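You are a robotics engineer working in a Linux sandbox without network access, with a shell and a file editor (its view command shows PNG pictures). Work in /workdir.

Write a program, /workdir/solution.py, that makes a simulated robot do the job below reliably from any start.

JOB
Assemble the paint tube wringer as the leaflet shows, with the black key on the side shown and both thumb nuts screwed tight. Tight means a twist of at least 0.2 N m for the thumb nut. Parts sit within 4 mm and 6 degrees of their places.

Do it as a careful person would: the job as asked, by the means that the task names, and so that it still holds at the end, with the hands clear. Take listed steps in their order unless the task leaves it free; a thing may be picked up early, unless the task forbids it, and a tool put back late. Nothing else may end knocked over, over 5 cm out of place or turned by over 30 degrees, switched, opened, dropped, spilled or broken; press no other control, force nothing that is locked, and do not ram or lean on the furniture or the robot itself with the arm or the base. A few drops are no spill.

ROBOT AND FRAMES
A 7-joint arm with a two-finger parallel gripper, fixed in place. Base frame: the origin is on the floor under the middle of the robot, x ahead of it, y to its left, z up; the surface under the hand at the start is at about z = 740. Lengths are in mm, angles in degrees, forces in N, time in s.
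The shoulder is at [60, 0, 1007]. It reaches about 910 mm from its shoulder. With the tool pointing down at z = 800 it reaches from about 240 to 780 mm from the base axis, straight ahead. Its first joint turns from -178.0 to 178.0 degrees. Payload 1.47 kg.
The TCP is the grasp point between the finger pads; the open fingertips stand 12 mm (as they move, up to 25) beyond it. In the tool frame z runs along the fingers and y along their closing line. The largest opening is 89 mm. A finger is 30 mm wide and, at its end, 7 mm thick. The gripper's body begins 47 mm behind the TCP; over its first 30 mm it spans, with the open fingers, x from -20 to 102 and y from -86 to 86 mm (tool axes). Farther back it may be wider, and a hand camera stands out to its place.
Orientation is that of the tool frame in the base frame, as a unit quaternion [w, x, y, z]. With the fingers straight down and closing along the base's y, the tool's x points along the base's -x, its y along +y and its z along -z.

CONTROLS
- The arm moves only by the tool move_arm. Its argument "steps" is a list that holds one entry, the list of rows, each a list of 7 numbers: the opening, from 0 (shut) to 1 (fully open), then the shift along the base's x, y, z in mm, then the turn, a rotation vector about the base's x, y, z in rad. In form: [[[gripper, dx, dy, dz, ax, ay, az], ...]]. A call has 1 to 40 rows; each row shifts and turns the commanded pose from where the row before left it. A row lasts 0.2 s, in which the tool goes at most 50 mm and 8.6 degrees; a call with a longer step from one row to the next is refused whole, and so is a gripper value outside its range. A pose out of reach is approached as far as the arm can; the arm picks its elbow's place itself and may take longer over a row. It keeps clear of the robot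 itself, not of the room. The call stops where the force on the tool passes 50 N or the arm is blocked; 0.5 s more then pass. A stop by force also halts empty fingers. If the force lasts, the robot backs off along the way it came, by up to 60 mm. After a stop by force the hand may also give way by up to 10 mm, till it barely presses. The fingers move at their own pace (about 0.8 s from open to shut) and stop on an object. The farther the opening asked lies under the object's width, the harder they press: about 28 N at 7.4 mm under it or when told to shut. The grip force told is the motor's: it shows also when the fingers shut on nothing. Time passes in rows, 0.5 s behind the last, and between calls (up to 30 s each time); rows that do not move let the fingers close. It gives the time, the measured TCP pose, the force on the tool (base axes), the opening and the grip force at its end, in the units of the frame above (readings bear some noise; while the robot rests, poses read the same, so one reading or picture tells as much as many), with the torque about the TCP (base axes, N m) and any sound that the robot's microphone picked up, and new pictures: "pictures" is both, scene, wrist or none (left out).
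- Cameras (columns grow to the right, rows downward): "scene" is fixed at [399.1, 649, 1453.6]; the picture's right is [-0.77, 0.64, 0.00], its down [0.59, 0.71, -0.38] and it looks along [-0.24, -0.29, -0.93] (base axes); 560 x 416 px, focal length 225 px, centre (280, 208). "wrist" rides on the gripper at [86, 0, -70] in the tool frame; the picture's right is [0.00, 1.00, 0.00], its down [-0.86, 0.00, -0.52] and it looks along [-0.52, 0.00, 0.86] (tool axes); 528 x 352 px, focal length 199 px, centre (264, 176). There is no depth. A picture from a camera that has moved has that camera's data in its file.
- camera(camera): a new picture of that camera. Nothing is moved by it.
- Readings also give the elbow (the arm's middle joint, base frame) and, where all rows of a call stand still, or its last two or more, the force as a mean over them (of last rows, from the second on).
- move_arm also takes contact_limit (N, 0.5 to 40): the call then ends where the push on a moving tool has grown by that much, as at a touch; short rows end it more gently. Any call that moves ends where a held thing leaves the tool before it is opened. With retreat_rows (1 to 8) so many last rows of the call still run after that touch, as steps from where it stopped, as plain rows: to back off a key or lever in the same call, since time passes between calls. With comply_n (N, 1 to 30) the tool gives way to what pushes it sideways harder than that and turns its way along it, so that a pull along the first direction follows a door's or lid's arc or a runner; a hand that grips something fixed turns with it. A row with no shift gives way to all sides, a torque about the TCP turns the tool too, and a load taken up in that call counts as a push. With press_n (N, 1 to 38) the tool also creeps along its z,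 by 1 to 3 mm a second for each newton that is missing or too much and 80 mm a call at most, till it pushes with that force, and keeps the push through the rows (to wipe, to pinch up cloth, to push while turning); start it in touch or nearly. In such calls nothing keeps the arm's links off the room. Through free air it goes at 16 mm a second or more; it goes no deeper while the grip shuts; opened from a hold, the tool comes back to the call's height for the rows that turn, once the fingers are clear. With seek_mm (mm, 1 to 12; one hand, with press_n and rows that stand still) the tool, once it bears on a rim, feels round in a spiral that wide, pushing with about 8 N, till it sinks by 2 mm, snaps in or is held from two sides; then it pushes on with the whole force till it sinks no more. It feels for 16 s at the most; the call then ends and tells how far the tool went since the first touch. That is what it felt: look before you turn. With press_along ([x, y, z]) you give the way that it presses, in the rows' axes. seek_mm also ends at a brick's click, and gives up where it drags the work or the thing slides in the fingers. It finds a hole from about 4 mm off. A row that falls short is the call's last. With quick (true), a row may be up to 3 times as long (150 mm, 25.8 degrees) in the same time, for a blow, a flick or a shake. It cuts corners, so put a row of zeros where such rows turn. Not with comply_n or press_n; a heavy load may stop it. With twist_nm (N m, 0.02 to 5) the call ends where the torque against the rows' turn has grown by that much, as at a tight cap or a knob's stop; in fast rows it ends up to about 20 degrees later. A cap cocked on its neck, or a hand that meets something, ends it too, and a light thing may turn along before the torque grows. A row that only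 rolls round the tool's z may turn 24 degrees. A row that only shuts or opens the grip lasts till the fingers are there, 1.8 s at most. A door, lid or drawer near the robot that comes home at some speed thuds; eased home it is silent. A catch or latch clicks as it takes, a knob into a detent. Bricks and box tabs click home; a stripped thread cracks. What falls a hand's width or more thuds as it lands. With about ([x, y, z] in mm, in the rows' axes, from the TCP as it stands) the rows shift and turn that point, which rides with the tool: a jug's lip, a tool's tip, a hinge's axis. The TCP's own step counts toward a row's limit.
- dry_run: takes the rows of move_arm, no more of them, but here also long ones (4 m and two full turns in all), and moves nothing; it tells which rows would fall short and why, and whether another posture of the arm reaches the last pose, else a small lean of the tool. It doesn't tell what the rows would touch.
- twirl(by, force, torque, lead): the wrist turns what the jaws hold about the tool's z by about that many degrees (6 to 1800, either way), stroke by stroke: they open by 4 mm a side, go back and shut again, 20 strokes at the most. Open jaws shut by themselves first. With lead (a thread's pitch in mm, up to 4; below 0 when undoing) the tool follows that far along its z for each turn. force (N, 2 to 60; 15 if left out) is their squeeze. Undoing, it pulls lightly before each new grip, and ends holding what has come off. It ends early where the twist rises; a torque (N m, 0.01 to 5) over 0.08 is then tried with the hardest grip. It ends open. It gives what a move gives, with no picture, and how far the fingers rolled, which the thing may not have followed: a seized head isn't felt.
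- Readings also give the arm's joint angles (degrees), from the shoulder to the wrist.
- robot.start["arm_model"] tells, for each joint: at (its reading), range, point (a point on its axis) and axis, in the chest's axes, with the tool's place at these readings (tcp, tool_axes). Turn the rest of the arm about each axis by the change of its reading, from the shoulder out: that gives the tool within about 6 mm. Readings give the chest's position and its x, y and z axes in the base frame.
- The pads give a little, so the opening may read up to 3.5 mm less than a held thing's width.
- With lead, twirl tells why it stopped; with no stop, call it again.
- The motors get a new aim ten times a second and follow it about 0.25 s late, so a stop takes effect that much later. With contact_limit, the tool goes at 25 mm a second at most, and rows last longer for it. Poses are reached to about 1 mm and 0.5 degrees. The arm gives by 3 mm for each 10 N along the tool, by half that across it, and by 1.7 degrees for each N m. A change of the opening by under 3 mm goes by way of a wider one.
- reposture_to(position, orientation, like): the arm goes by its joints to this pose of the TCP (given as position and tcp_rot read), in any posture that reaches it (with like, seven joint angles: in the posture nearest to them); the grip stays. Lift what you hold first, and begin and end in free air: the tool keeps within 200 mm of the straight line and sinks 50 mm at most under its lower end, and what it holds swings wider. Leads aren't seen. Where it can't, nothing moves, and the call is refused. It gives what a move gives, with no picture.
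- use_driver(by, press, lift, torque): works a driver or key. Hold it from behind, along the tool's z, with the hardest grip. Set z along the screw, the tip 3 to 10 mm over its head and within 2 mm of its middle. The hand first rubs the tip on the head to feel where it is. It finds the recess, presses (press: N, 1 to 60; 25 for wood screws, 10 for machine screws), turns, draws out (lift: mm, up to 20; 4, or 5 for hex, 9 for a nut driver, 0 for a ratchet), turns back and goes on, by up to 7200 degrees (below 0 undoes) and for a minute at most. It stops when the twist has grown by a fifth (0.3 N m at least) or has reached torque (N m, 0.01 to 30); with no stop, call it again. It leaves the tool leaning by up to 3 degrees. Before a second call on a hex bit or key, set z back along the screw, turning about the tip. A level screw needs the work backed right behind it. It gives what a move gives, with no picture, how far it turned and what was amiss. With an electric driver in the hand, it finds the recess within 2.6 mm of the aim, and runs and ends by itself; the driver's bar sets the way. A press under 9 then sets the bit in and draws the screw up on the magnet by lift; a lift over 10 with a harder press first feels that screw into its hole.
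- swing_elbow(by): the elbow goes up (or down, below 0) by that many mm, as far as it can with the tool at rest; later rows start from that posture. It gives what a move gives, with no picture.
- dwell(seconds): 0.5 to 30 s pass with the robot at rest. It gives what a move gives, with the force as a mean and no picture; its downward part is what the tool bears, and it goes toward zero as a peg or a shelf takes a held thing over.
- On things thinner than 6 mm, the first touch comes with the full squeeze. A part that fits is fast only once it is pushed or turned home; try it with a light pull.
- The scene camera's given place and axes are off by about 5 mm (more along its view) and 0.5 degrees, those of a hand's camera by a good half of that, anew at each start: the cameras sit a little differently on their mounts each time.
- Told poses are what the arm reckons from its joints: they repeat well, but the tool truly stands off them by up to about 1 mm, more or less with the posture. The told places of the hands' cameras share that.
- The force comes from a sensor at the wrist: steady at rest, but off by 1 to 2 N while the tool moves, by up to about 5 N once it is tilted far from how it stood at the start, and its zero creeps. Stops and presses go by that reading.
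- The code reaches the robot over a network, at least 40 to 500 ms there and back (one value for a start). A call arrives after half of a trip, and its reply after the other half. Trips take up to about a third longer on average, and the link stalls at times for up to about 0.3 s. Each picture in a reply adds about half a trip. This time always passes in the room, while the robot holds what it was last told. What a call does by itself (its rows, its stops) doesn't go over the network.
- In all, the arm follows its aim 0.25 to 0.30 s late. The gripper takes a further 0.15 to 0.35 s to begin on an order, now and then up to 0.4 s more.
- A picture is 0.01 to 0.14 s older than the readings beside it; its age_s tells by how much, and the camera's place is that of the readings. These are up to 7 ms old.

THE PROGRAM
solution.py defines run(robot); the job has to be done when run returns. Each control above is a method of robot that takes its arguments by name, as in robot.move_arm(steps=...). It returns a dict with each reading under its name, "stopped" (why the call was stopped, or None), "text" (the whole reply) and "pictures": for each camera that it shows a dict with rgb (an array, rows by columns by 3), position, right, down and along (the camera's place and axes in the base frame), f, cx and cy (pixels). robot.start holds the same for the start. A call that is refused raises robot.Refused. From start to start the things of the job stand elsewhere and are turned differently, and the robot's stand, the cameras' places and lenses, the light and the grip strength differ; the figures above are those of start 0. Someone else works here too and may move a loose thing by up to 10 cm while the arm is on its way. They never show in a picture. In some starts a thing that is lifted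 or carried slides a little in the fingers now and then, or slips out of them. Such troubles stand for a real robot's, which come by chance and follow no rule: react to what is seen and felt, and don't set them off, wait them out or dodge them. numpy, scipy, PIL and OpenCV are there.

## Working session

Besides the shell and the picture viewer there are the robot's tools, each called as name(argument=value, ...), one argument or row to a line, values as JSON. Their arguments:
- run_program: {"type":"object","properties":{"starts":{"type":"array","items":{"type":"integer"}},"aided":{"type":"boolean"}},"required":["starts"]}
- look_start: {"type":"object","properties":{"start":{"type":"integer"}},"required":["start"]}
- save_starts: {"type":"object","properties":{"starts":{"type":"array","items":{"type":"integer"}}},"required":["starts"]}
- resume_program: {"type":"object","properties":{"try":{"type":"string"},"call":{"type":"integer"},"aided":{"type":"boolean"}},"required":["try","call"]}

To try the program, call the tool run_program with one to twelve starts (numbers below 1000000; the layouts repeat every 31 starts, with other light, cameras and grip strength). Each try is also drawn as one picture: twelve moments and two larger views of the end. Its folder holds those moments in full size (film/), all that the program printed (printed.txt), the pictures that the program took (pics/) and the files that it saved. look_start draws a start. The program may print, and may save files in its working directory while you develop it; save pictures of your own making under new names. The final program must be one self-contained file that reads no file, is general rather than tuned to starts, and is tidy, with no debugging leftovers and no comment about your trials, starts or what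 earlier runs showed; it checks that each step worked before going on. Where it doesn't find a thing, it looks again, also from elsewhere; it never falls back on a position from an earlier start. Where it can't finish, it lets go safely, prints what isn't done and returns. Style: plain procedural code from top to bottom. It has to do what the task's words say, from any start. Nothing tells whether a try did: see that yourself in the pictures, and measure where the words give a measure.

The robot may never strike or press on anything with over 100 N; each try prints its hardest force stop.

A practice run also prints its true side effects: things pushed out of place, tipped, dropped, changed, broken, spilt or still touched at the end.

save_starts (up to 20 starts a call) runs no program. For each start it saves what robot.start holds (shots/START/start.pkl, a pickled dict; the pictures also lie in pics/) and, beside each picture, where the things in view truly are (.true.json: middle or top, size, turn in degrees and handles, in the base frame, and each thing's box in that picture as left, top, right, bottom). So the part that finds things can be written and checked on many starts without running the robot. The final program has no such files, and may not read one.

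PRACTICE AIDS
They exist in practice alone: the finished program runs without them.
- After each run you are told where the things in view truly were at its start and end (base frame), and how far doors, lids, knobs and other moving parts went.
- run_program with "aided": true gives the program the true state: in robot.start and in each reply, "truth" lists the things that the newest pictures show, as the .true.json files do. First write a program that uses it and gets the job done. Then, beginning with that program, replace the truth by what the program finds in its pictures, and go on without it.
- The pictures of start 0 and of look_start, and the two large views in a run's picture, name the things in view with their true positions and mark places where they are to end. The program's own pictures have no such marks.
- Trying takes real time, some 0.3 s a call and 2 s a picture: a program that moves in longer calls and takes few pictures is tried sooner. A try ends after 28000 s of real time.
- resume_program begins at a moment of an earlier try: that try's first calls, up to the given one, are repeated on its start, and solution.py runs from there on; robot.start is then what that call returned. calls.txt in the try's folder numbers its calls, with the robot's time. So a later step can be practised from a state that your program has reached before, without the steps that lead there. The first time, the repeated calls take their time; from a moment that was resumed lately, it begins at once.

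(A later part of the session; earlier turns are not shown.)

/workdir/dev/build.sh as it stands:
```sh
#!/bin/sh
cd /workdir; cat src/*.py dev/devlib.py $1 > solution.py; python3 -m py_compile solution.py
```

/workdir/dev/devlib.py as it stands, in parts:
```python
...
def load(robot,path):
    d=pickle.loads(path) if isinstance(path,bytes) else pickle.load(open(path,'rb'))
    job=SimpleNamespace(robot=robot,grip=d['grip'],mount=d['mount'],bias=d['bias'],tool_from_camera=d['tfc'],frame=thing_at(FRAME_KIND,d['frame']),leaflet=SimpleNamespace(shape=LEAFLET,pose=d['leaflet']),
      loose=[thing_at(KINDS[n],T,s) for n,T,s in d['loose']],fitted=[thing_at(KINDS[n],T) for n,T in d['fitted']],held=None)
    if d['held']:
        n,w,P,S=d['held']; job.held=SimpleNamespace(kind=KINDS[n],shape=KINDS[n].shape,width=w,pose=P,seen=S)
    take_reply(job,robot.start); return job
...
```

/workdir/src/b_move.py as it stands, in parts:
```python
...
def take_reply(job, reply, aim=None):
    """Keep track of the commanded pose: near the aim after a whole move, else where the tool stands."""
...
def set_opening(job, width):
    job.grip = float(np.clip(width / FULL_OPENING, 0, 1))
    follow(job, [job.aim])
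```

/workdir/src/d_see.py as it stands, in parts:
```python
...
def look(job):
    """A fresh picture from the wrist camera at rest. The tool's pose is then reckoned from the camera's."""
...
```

View /workdir/runs/014_start0/film.png

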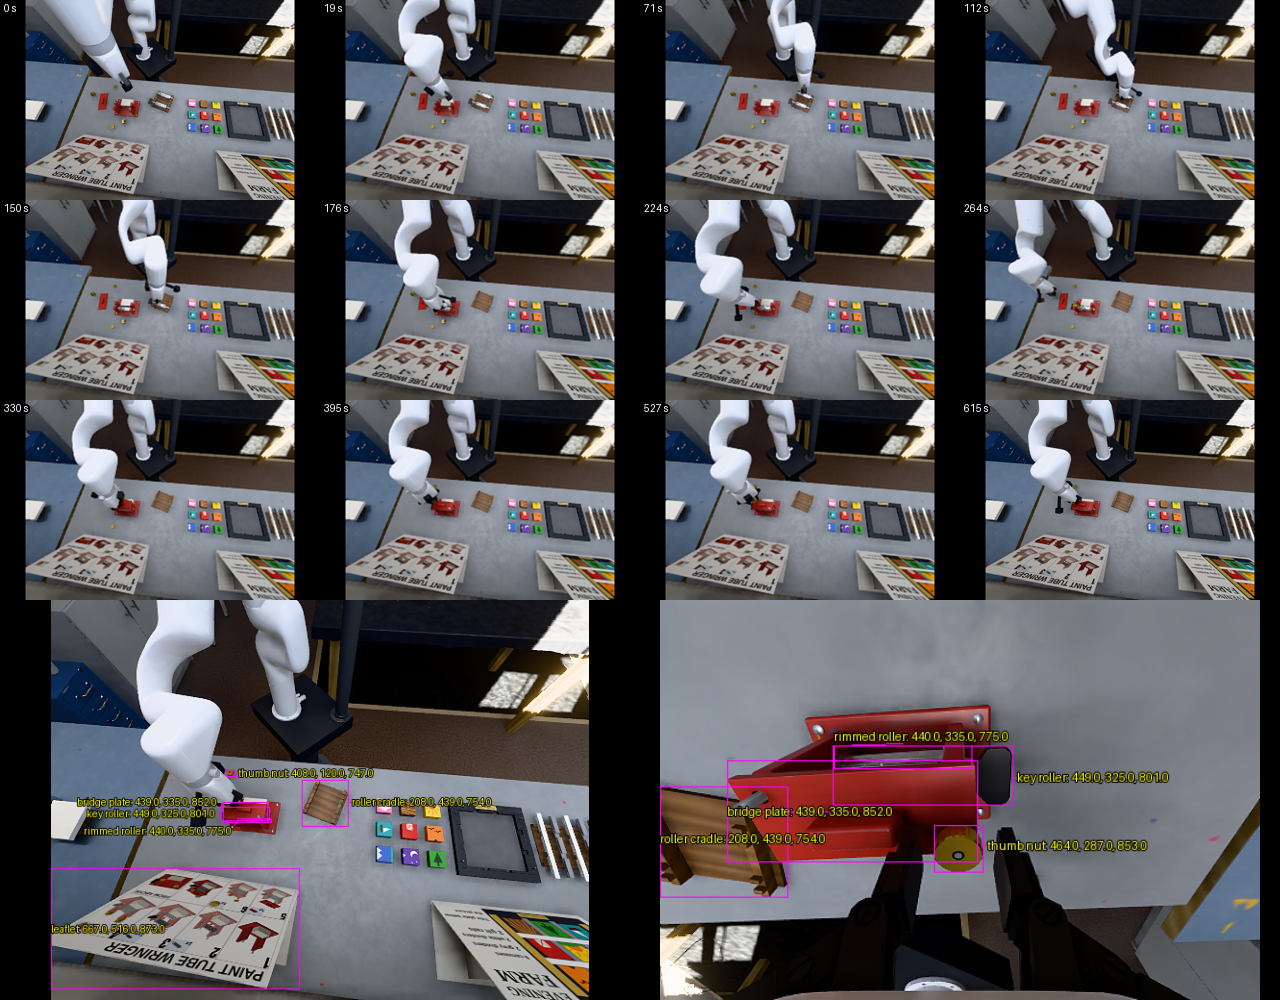

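```bash
cd /workdir && cat > dev/main3.py <<'E'
STD={'time_s','position','tcp_rot','elbow','chest position','chest axes','text','pictures','joint angles','mean force'}
def show(r): print({k:v for k,v in r.items() if k not in STD}, r['joint angles'][6], r['position'], r['time_s'])
def run(robot):
    job=load(robot,'/workdir/runs/013_start0/s3.pkl')
    r=robot.twirl(by=720,force=15,lead=1.0,torque=0.3); print(r['text']); 
    take_reply(job,r); job.grip=r['opening']/89
    set_opening(job,0); show(job.reply)
    for i in range(10):
        r=robot.move_arm(steps=[[[0,0,0,0,0,0,-np.radians(2)],[0]*7,[0]*7]]); show(r)
        if abs(r['torque'][2])>0.45: break
E
dev/build.sh dev/main3.py
```

```text
(no output)
```

resume_program(
  try="014_start0",
  call=204,
)

```text
start 0: the program ran to its end; ended at 605 s after 12 calls; force stops 0; side effects: wr nut0 is still touched; picture: runs/015_start0/film.png
truly, at the start (base frame, mm): rimmed roller middle [175.0, 421.0, 767.0], turned -61.0 degrees; key roller middle [248.0, 446.0, 767.0], turned -61.0 degrees; bearing block middle [500.0, 393.0, 756.0], turned 59.0 degrees; bearing block middle [563.0, 80.0, 756.0], turned 146.0 degrees; bridge plate middle [536.0, 168.0, 752.0], turned -126.0 degrees; thumb nut middle [575.0, 369.0, 747.0], turned 88.0 degrees; thumb nut middle [408.0, 120.0, 747.0], turned -71.0 degrees; roller cradle middle [208.0, 439.0, 754.0], turned -61.0 degrees; leaflet middle [667.0, 516.0, 873.0], turned -48.0 degrees
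truly, at the end (base frame, mm): rimmed roller middle [440.0, 335.0, 775.0], turned -45.0 degrees; key roller middle [449.0, 325.0, 801.0], turned -45.0 degrees; bearing block middle [476.0, 299.0, 822.0], turned 133.0 degrees; bridge plate middle [439.0, 335.0, 852.0], turned -45.0 degrees; thumb nut middle [464.0, 287.0, 853.0], turned 60.0 degrees; thumb nut middle [408.0, 120.0, 747.0], turned -71.0 degrees; leaflet middle [667.0, 516.0, 873.0], turned -48.0 degrees; roller cradle middle [208.0, 439.0, 754.0], turned -61.0 degrees
n: [0.0, -0.0, 1006.9]
chest axes: [[1.0, 0.0, 0.0], [0.0, 1.0, 0.0], [0.0, 0.0, 1.0]]
fingers rolled: 213.0
strokes: 4
stopped: the twist at the wrist rose to the torque asked for
{'stopped': None, 'ft_force': [0.9, 0.1, 0.9], 'torque': [0.02, 0.1, 0.03], 'opening': 25.5, 'finger_force': 28.5, "joints allow a turn about the tool's z of": [180.0, -210.0]} -5.0 [463.5, 286.5, 878.7] 591.6
{'stopped': None, 'ft_force': [0.8, -0.3, 1.5], 'torque': [0.07, 0.1, 0.19], 'opening': 25.5, 'finger_force': 27.8, "joints allow a turn about the tool's z of": [180.0, -210.0]} -3.3 [463.6, 286.6, 878.7] 592.9
{'stopped': None, 'ft_force': [0.7, -0.2, 1.2], 'torque': [0.04, 0.08, 0.16], 'opening': 25.5, 'finger_force': 28.2, "joints allow a turn about the tool's z of": [180.0, -180.0]} -1.2 [463.5, 286.6, 878.7] 594.2
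{'stopped': None, 'ft_force': [1.0, 0.0, 1.0], 'torque': [0.06, 0.08, 0.2], 'opening': 25.5, 'finger_force': 28.2, "joints allow a turn about the tool's z of": [180.0, -180.0]} 0.9 [463.5, 286.6, 878.7] 595.5
{'stopped': None, 'ft_force': [0.5, -0.4, 2.4], 'torque': [0.07, 0.14, 0.17], 'opening': 26.0, 'finger_force': 28.2, "joints allow a turn about the tool's z of": [170.0, -180.0]} 2.8 [463.7, 286.6, 878.7] 596.8
{'stopped': None, 'ft_force': [0.8, 0.0, 1.2], 'torque': [0.0, 0.15, 0.09], 'opening': 26.0, 'finger_force': 27.5, "joints allow a turn about the tool's z of": [170.0, -220.0]} 4.9 [463.6, 286.7, 878.7] 598.1
{'stopped': None, 'ft_force': [1.1, -0.1, 0.9], 'torque': [0.06, 0.09, 0.09], 'opening': 26.0, 'finger_force': 28.3, "joints allow a turn about the tool's z of": [170.0, -220.0]} 7.0 [463.6, 286.7, 878.7] 599.4
{'stopped': None, 'ft_force': [0.5, -0.4, 2.2], 'torque': [0.02, 0.13, 0.1], 'opening': 26.0, 'finger_force': 27.9, "joints allow a turn about the tool's z of": [170.0, -190.0]} 9.2 [463.6, 286.8, 878.7] 600.6
{'stopped': None, 'ft_force': [0.5, -0.2, 1.3], 'torque': [-0.01, 0.11, 0.1], 'opening': 26.0, 'finger_force': 27.5, "joints allow a turn about the tool's z of": [170.0, -190.0]} 10.9 [463.5, 286.8, 878.7] 601.9
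{'stopped': None, 'ft_force': [0.6, -0.4, 1.3], 'torque': [0.06, 0.15, 0.02], 'opening': 26.0, 'finger_force': 28.2, "joints allow a turn about the tool's z of": [160.0, -190.0]} 13.0 [463.5, 286.8, 878.7] 603.2
{'stopped': None, 'ft_force': [0.6, -0.1, 0.9], 'torque': [0.02, 0.13, 0.03], 'opening': 25.5, 'finger_force': 27.6, "joints allow a turn about the tool's z of": [160.0, -230.0]} 15.0 [463.5, 286.8, 878.7] 604.5
```

```bash
cd /workdir && cat > dev/main3.py <<'E'
STD={'time_s','position','tcp_rot','elbow','chest position','chest axes','text','pictures','joint angles','mean force','truth','finger_force'}
def show(r): print({k:v for k,v in r.items() if k not in STD}, r['joint angles'][6], r['position'], r['time_s'])
def tr(job):
    look(job); print('   ',[(t['name'][:6],t['centre'],t['yaw']) for t in job.reply['truth'] if t['name'] in('thumb nut','bridge plate') and t['centre'][2]>800])
def run(robot):
    job=load(robot,'/workdir/runs/013_start0/s3.pkl'); job.grip=38.7/89
    tr(job)
    for tq in (0.06,0.12,0.2,0.3,0.4,0.5,0.7):
        r=robot.twirl(by=270,force=15,lead=1.0,torque=tq); print(tq,r['stopped'],r['fingers rolled'],r['strokes'],r['joint angles'][6],r['position'],r['time_s'],[k for k in r if k not in STD and k not in ('stopped','ft_force','torque','opening','fingers rolled','strokes')])
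        take_reply(job,r); job.grip=r['opening']/89
        tr(job)
E
dev/build.sh dev/main3.py
```

```text
(no output)
```

resume_program(
  try="014_start0",
  call=204,
  aided=true,
)

```text
start 0: the program ran to its end; ended at 741 s after 15 calls; force stops 0; side effects: none; picture: runs/016_start0/film.png
truly, at the start (base frame, mm): rimmed roller middle [175.0, 421.0, 767.0], turned -61.0 degrees; key roller middle [248.0, 446.0, 767.0], turned -61.0 degrees; bearing block middle [500.0, 393.0, 756.0], turned 59.0 degrees; bearing block middle [563.0, 80.0, 756.0], turned 146.0 degrees; bridge plate middle [536.0, 168.0, 752.0], turned -126.0 degrees; thumb nut middle [575.0, 369.0, 747.0], turned 88.0 degrees; thumb nut middle [408.0, 120.0, 747.0], turned -71.0 degrees; roller cradle middle [208.0, 439.0, 754.0], turned -61.0 degrees; leaflet middle [667.0, 516.0, 873.0], turned -48.0 degrees
truly, at the end (base frame, mm): rimmed roller middle [440.0, 335.0, 775.0], turned -45.0 degrees; key roller middle [449.0, 325.0, 801.0], turned -45.0 degrees; bearing block middle [476.0, 299.0, 822.0], turned 133.0 degrees; bridge plate middle [439.0, 335.0, 852.0], turned -45.0 degrees; thumb nut middle [464.0, 287.0, 853.0], turned 56.0 degrees; thumb nut middle [408.0, 120.0, 747.0], turned -71.0 degrees; leaflet middle [667.0, 516.0, 873.0], turned -48.0 degrees; roller cradle middle [208.0, 439.0, 754.0], turned -61.0 degrees
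    [('bridge', [439.0, 335.0, 852.0], -45.0), ('thumb ', [464.0, 287.0, 853.0], -92.0)]
0.06 the twist at the wrist rose to the torque asked for 159.0 3 66.8 [464.1, 287.1, 879.2] 583.5 []
    [('bridge', [439.0, 335.0, 852.0], -45.0), ('thumb ', [464.0, 287.0, 853.0], 75.0)]
0.12 the twist at the wrist rose to the torque asked for 1.0 2 67.7 [463.9, 287.3, 879.2] 597.1 []
    [('bridge', [439.0, 335.0, 852.0], -45.0), ('thumb ', [464.0, 287.0, 853.0], 74.0)]
0.2 the twist at the wrist rose to the torque asked for 1.0 2 76.2 [463.7, 287.5, 879.2] 610.7 []
    [('bridge', [439.0, 335.0, 852.0], -45.0), ('thumb ', [464.0, 287.0, 853.0], 66.0)]
0.3 None 270.0 7 4.0 [464.7, 285.9, 877.6] 668.3 []
    [('bridge', [439.0, 335.0, 852.0], -45.0), ('thumb ', [464.0, 287.0, 853.0], 59.0)]
0.4 None 270.0 3 91.8 [464.1, 287.1, 878.6] 690.1 []
    [('bridge', [439.0, 335.0, 852.0], -45.0), ('thumb ', [464.0, 287.0, 853.0], 58.0)]
0.5 None 270.0 3 2.0 [465.3, 286.1, 879.4] 719.3 []
    [('bridge', [439.0, 335.0, 852.0], -45.0), ('thumb ', [464.0, 287.0, 853.0], 57.0)]
0.7 None 270.0 3 90.2 [464.9, 286.5, 879.9] 740.4 []
    [('bridge', [439.0, 335.0, 852.0], -45.0), ('thumb ', [464.0, 287.0, 853.0], 56.0)]
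```

```bash
cd /workdir && ls && wc -l src/*.py dev/*.py
```

```text
__pycache__
dev
pics
runs
shots
solution.py
src
start0
  111 src/a_head.py
   93 src/b_move.py
  121 src/c_shapes.py
  199 src/d_see.py
  258 src/e_find.py
  106 src/f_plan.py
  149 src/g_work.py
   16 dev/devlib.py
  124 dev/fit0.py
   18 dev/geo.py
   19 dev/hand.py
   29 dev/lib0.py
   23 dev/m_frame.py
   36 dev/m_parts.py
   26 dev/main1.py
   11 dev/main2.py
   11 dev/main3.py
    8 dev/main_survey.py
    7 dev/main_sweep.py
   13 dev/mont.py
   15 dev/mont2.py
   14 dev/sheet.py
   12 dev/t1.py
   11 dev/t10.py
   22 dev/t2.py
    8 dev/t3.py
    9 dev/t4.py
   11 dev/t5.py
   12 dev/t6.py
   13 dev/t7.py
   15 dev/t8.py
   25 dev/t9.py
   43 dev/t_common.py
 1588 total
```

```bash
cd /workdir && cat src/a_head.py src/b_move.py src/c_shapes.py
```

```text
"""Assemble the paint tube wringer: two rollers, two bearing blocks, the bridge plate, two thumb nuts.

Everything is found with the wrist camera by fitting simple solid models to its pictures.
Lengths are in mm and angles in degrees; a pose is a 4 x 4 matrix.
"""
from types import SimpleNamespace

import cv2
import numpy as np
from scipy.spatial.transform import Rotation

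TABLE = 740.0
SHOULDER = np.array([60.0, 0.0, 1007.0])
FULL_OPENING = 89.0
TRAVEL_Z = TABLE + 180
UP = np.array([0.0, 0.0, 1.0])


# ---------------------------------------------------------------- poses

def pose(place=(0, 0, 0), turn=(0, 0, 0)):
    """A pose from a place and a rotation vector."""
    T = np.eye(4)
    T[:3, :3] = cv2.Rodrigues(np.radians(np.asarray(turn, float)))[0]
    T[:3, 3] = place
    return T


def apply(T, points):
    return np.asarray(points, float) @ T[:3, :3].T + T[:3, 3]


def inverse(T):
    return np.linalg.inv(T)


def shifted(T, by):
    return pose(by) @ T


def at_height(T, z):
    return shifted(T, UP * (z - T[2, 3]))


def backed(T, by):
    return T @ pose((0, 0, -by))


def apart(A, B):
    return np.linalg.norm(A[:3, 3] - B[:3, 3])


def turn_between(A, B):
    """The rotation vector, in base axes, that takes pose A's axes to pose B's."""
    return Rotation.from_matrix(B[:3, :3] @ A[:3, :3].T).as_rotvec(degrees=True)


def yaw_of(T):
    return np.degrees(np.arctan2(T[1, 0], T[0, 0]))


def direction(angle):
    return np.array([np.cos(np.radians(angle)), np.sin(np.radians(angle)), 0.0])


def polar(place):
    """Level distance and bearing of a place from the shoulder."""
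    x, y = place[0] - SHOULDER[0], place[1] - SHOULDER[1]
    return np.hypot(x, y), np.degrees(np.arctan2(y, x))


def from_polar(radius, bearing, z):
    return SHOULDER * [1, 1, 0] + radius * direction(bearing) + z * UP


def tool_pose(place, heading, lean=(0, 0, 0)):
    """Fingers down with the camera facing along heading, then leant by a level rotation vector."""
    return pose(place, lean) @ pose(turn=UP * heading) @ pose(turn=(0, 180, 0))


def heading_and_lean(T):
    axis = np.cross(-UP, T[:3, 2])
    size = np.linalg.norm(axis)
    lean = axis / max(size, 1e-9) * np.degrees(np.arctan2(size, -T[2, 2]))
    return yaw_of(pose(turn=-lean) @ T @ pose(turn=(0, 180, 0))), lean


def lean_of(T):
    return np.degrees(np.arccos(np.clip(-T[..., 2, 2], -1, 1)))


def wrist_spin(T):
    """About what the last joint reads with the tool at T and the elbow up."""
    return (polar(T[:3, 3])[1] - heading_and_lean(T)[0]) % 360 - 180


def in_reach(T):
    """Whether the arm gets to T without being stretched, folded up or at the last joint's stop."""
    to_flange = T[:3, 3] - 246.5 * T[:3, 2] - SHOULDER
    along = to_flange @ T[:3, 2]
    across = np.sqrt(to_flange @ to_flange - along ** 2)
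    return 170 < np.hypot(along, across - 76) < 636 and abs(wrist_spin(T)) < 168


def drawn_in(T):
    """T, brought as much nearer to the shoulder as the arm needs."""
    while polar(T[:3, 3])[0] > 550 and not in_reach(T):
        T = shifted(T, -4 * direction(polar(T[:3, 3])[1]))
    return T


# ---------------------------------------------------------------- moving the arm

def told_pose(reply):
    w, x, y, z = reply["tcp_rot"]
    return pose(reply["position"], Rotation.from_quat([x, y, z, w]).as_rotvec(degrees=True))


def take_reply(job, reply, aim=None):
    """Keep track of the commanded pose: near the aim after a whole move, else where the tool stands."""
    job.reply = reply
    job.tool = told_pose(reply) @ job.bias
    if aim is None or reply["stopped"] or np.linalg.norm(job.tool[:3, 3] - aim[:3, 3]) > 3:
        job.aim = job.tool.copy()
    else:
        job.aim = pose(turn=0.25 * turn_between(aim, job.tool)) @ aim
        job.aim[:3, 3] = 0.75 * aim[:3, 3] + 0.25 * job.tool[:3, 3]


def follow(job, poses, **options):
    """Go through the poses, a row for each. Returns why the arm stopped, or None."""
    for first in range(0, len(poses), 40):
        rows, last = [], job.aim
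        for T in poses[first:first + 40]:
            turn = np.radians(turn_between(last, T))
            rows.append([job.grip, *(T[:3, 3] - last[:3, 3]).tolist(), *turn.tolist()])
            last = T
        take_reply(job, job.robot.move_arm(steps=[rows], **options), last)
        if job.reply["stopped"]:
            return job.reply["stopped"]
    return None


def line(A, B, step):
    """Poses along the straight way from A to B, at most step mm apart."""
    shift, turn = B[:3, 3] - A[:3, 3], turn_between(A, B)
    count = int(max(np.linalg.norm(shift) / step, np.linalg.norm(turn) / 6)) + 1
    poses = []
    for part in np.arange(1, count + 1) / count:
        T = pose(turn=part * turn) @ A
        T[:3, 3] = A[:3, 3] + part * shift
        poses.append(T)
    return poses


def arc(A, B, spin, step):
    """Poses from A to B round the shoulder, turning the way that keeps the last joint off its stops."""
    ends = []
    for T in (A, B):
        ends.append(np.r_[polar(T[:3, 3]), T[2, 3], wrist_spin(T), heading_and_lean(T)[1]])
    ends[0][3] += 360 * np.round((spin - ends[0][3]) / 360)
    change = ends[1] - ends[0]
    length = np.linalg.norm([change[0], np.radians(change[1]) * max(ends[0][0], ends[1][0]), change[2]])
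    turn = abs(change[1] - change[3]) + np.linalg.norm(change[4:])
    count = int(max(length / step, turn / 7.5)) + 1
    poses = []
    for part in np.arange(1, count + 1) / count:
        radius, bearing, z, spin, *lean = ends[0] + part * change
        poses.append(tool_pose(from_polar(radius, bearing, z), bearing - spin - 180, lean))
    return poses


def move(job, T, step=20, **options):
    return follow(job, line(job.aim, T, step), **options)


def rise(job):
    return move(job, drawn_in(at_height(job.aim, TRAVEL_Z))) if job.aim[2, 3] < TRAVEL_Z - 1 else None


def travel(job, T):
    """Go up, over everything on the table, and down to T. Returns why the arm stopped, or None."""
    start = job.aim if job.aim[2, 3] > TRAVEL_Z - 1 else drawn_in(at_height(job.aim, TRAVEL_Z))
    over = T if T[2, 3] > TRAVEL_Z - 1 else drawn_in(at_height(T, TRAVEL_Z))
    poses = line(job.aim, start, 25) + arc(start, over, job.reply["joint angles"][6], 40) + line(over, T, 20)
    return follow(job, poses)


def settle(job, T):
    """Go to T and take out what the arm stays short of it."""
    stop = move(job, T, 8)
    for _ in range(3):
        miss = T[:3, 3] - job.tool[:3, 3]
        if stop or np.hypot(*miss[:2]) < 0.25:
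            break
        stop = follow(job, [shifted(job.aim, miss)])
    return stop


def set_opening(job, width):
    job.grip = float(np.clip(width / FULL_OPENING, 0, 1))
    follow(job, [job.aim])


# ---------------------------------------------------------------- shapes
# A shape is a list of solids. A solid fills the box from lo to hi, or is the cylinder along one
# axis inside that box. A hole is only a rim to be seen. Plain solids lack the thing's colour;
# vague ones only take up room and have no edges to be matched.

def box(xs, ys, zs, plain=False, vague=False):
    lo, hi = np.sort(np.array([xs, ys, zs], float), axis=1).T
    return SimpleNamespace(lo=lo, hi=hi, axis=None, hole=False, plain=plain, vague=vague)


def upright(x, y, radius, zs, plain=False, hole=False):
    solid = box((x - radius, x + radius), (y - radius, y + radius), zs, plain)
    solid.axis, solid.hole = 2, hole
    return solid


def shaft(xs, radius):
    solid = box(xs, (-radius, radius), (-radius, radius))
    solid.axis = 0
    return solid


def both(size):
    return -size, size


# The frame's x runs along the rollers toward the key's side; its white table lies toward -y.
POST_TOP, STUD_TOP = 100.0, 120.7
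STUDS = [(50.0, -17.0), (-50.0, 17.0)]
FRAME = [box(both(80), (-74.7, 40.2), (0, 5.8)), box(both(39.7), (-69.6, -20.2), (5.8, 40), plain=True)]
for side in (1, -1):
    FRAME += [box((side * 44.6, side * 55.5), ys, (5.8, top))
              for ys, top in (((-27.4, -6.2), POST_TOP), ((-6.2, 6.2), 28.8), ((6.2, 27.4), POST_TOP))]
FRAME += [upright(x, y, 2.4, (POST_TOP, STUD_TOP), plain=True) for x, y in STUDS]

CRADLE = [box(both(64), both(65), (0, 4))] + [box((s * 45, s * 55), both(65), (4, 22)) for s in (1, -1)]
RIMMED_ROLLER = [shaft(both(62), 4.8), shaft(both(40.4), 12.8), shaft((40.4, 43), 15.3), shaft((-43, -40.4), 15.3)]
KEY = box((71, 88), both(22), both(2.2), plain=True)
KEY_ROLLER = [shaft((-62, 61), 4.8), shaft(both(38), 12.8), KEY, box((61, 73), both(22.5), both(2.7), True, True)]
BLOCK = [box(both(7.25), both(4.8), both(16.5))] + [box((s * 7.25, s * 10.25), both(10.8), both(16.5)) for s in (1, -1)]
PLATE = [box(both(62), both(28), (0, 5.8)), box(both(21.5), both(5.7), (5.8, 24))]
PLATE += [upright(x, y, 3.8, (0, 5.8), hole=True) for x, y in STUDS]
NUT = [upright(0, 0, 12.4, both(7)), upright(0, 0, 3.15, both(7), hole=True)]


def tip_reach(opening):
    """How far the fingertips stand beyond the TCP."""
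    return np.interp(opening, [0, 12, 27, 40, 62, 89], [24.3, 25.1, 25.1, 24.1, 20.8, 12.3])


def hand_shape(opening):
    """The fingers (first four solids), their links, the gripper's body and its camera."""
    tip, half = tip_reach(opening), opening / 2
    shape = []
    for thick, wide, zs in ((7, 15, (tip - 10, tip)), (12.5, 15, (tip - 41, tip - 10)),
                            (24, 14, (tip - 55, tip - 41)), (min(50, 86 - half), 12, (-85, tip - 55))):
        shape += [box(both(wide), (s * half, s * (half + thick)), zs) for s in (1, -1)]
    return shape + [box(both(23), both(52), (-80, -47)), box(both(37), both(52), (-250, -80)),
                    box((-56, -37), both(20), (-124, -83)), box((70, 105), both(16), (-100, -64)),
                    box((37, 80), both(6), (-125, -90))]


def corners(solid):
    """Points whose hull is the solid."""
    if solid.axis is None:
        unit = np.array(list(np.ndindex(2, 2, 2)), float)
    else:
        angle = np.tile(np.linspace(0, 2 * np.pi, 16, endpoint=False), 2)
        unit = np.c_[np.repeat([0, 1], 16), 0.5 + 0.5 * np.cos(angle), 0.5 + 0.5 * np.sin(angle)]
        unit = np.roll(unit, solid.axis, axis=1)
    return solid.lo + unit * (solid.hi - solid.lo)


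def outline(shape, eye, step):
    """Points on a shape's edges and contours as seen from eye, with the edges' directions."""
    points, tangents = [], []
    for solid in (solid for solid in shape if not solid.vague):
        size, middle = solid.hi - solid.lo, (solid.hi + solid.lo) / 2
        for a in range(3) if solid.axis is None else [solid.axis]:
            e0, e1, e2 = np.roll(np.eye(3), -a, axis=0)
            if solid.axis is None:
                offsets = [(s * e1 + t * e2) * size / 2 for s in (1, -1) for t in (1, -1)]
            else:
                radius, seen = size @ e1 / 2, eye - middle
                angle = np.linspace(0, 2 * np.pi, max(16, int(8 * radius / step)), endpoint=False)[:, None]
                for end in [np.sign(seen[a])] if solid.hole else [1, -1]:
                    points.append(middle + end * e0 * size / 2 + radius * (np.cos(angle) * e1 + np.sin(angle) * e2))
                    tangents.append(np.cos(angle) * e2 - np.sin(angle) * e1)
                distance, offsets = np.hypot(seen @ e1, seen @ e2), []
                if not solid.hole and distance > radius:
                    angles = np.arctan2(seen @ e2, seen @ e1) + np.arccos(radius / distance) * np.array([1, -1])
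                    offsets = [radius * (np.cos(t) * e1 + np.sin(t) * e2) for t in angles]
            count = int(max(size[a] - 2, 0) / step) + 1
            along = ((np.arange(count) + 0.5) / count - 0.5)[:, None] * max(size[a] - 2, 0) * e0
            for offset in offsets:
                points.append(middle + offset + along)
                tangents.append(np.tile(e0, (count, 1)))
    return np.vstack(points), np.vstack(tangents)


def screened(shape, eye, points, grow):
    """Which points the shape, grown by so much all round, hides from eye (all in the shape's axes)."""
    rays = points - eye
    rays[np.abs(rays) < 1e-9] = 1e-9
    hidden = np.zeros(len(points), bool)
    for solid in shape:
        if solid.hole:
            continue
        near, far = np.sort([(solid.lo - grow - eye) / rays, (solid.hi + grow - eye) / rays], axis=0)
        enter, leave = near.max(axis=1), far.min(axis=1)
        if solid.axis is not None:
            across = [a for a in range(3) if a != solid.axis]
            start, way = (eye - (solid.lo + solid.hi) / 2)[across], rays[:, across]
            radius = (solid.hi - solid.lo)[across[0]] / 2 + grow
            a, b = (way ** 2).sum(axis=1), way @ start
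            root = np.sqrt(np.maximum(b * b - a * (start @ start - radius ** 2), 0))
            enter, leave = np.maximum(enter, (-b - root) / a), np.minimum(leave, (root - b) / a)
        hidden |= (enter < leave) & (enter < 1) & (enter > 0)
    return hidden
```

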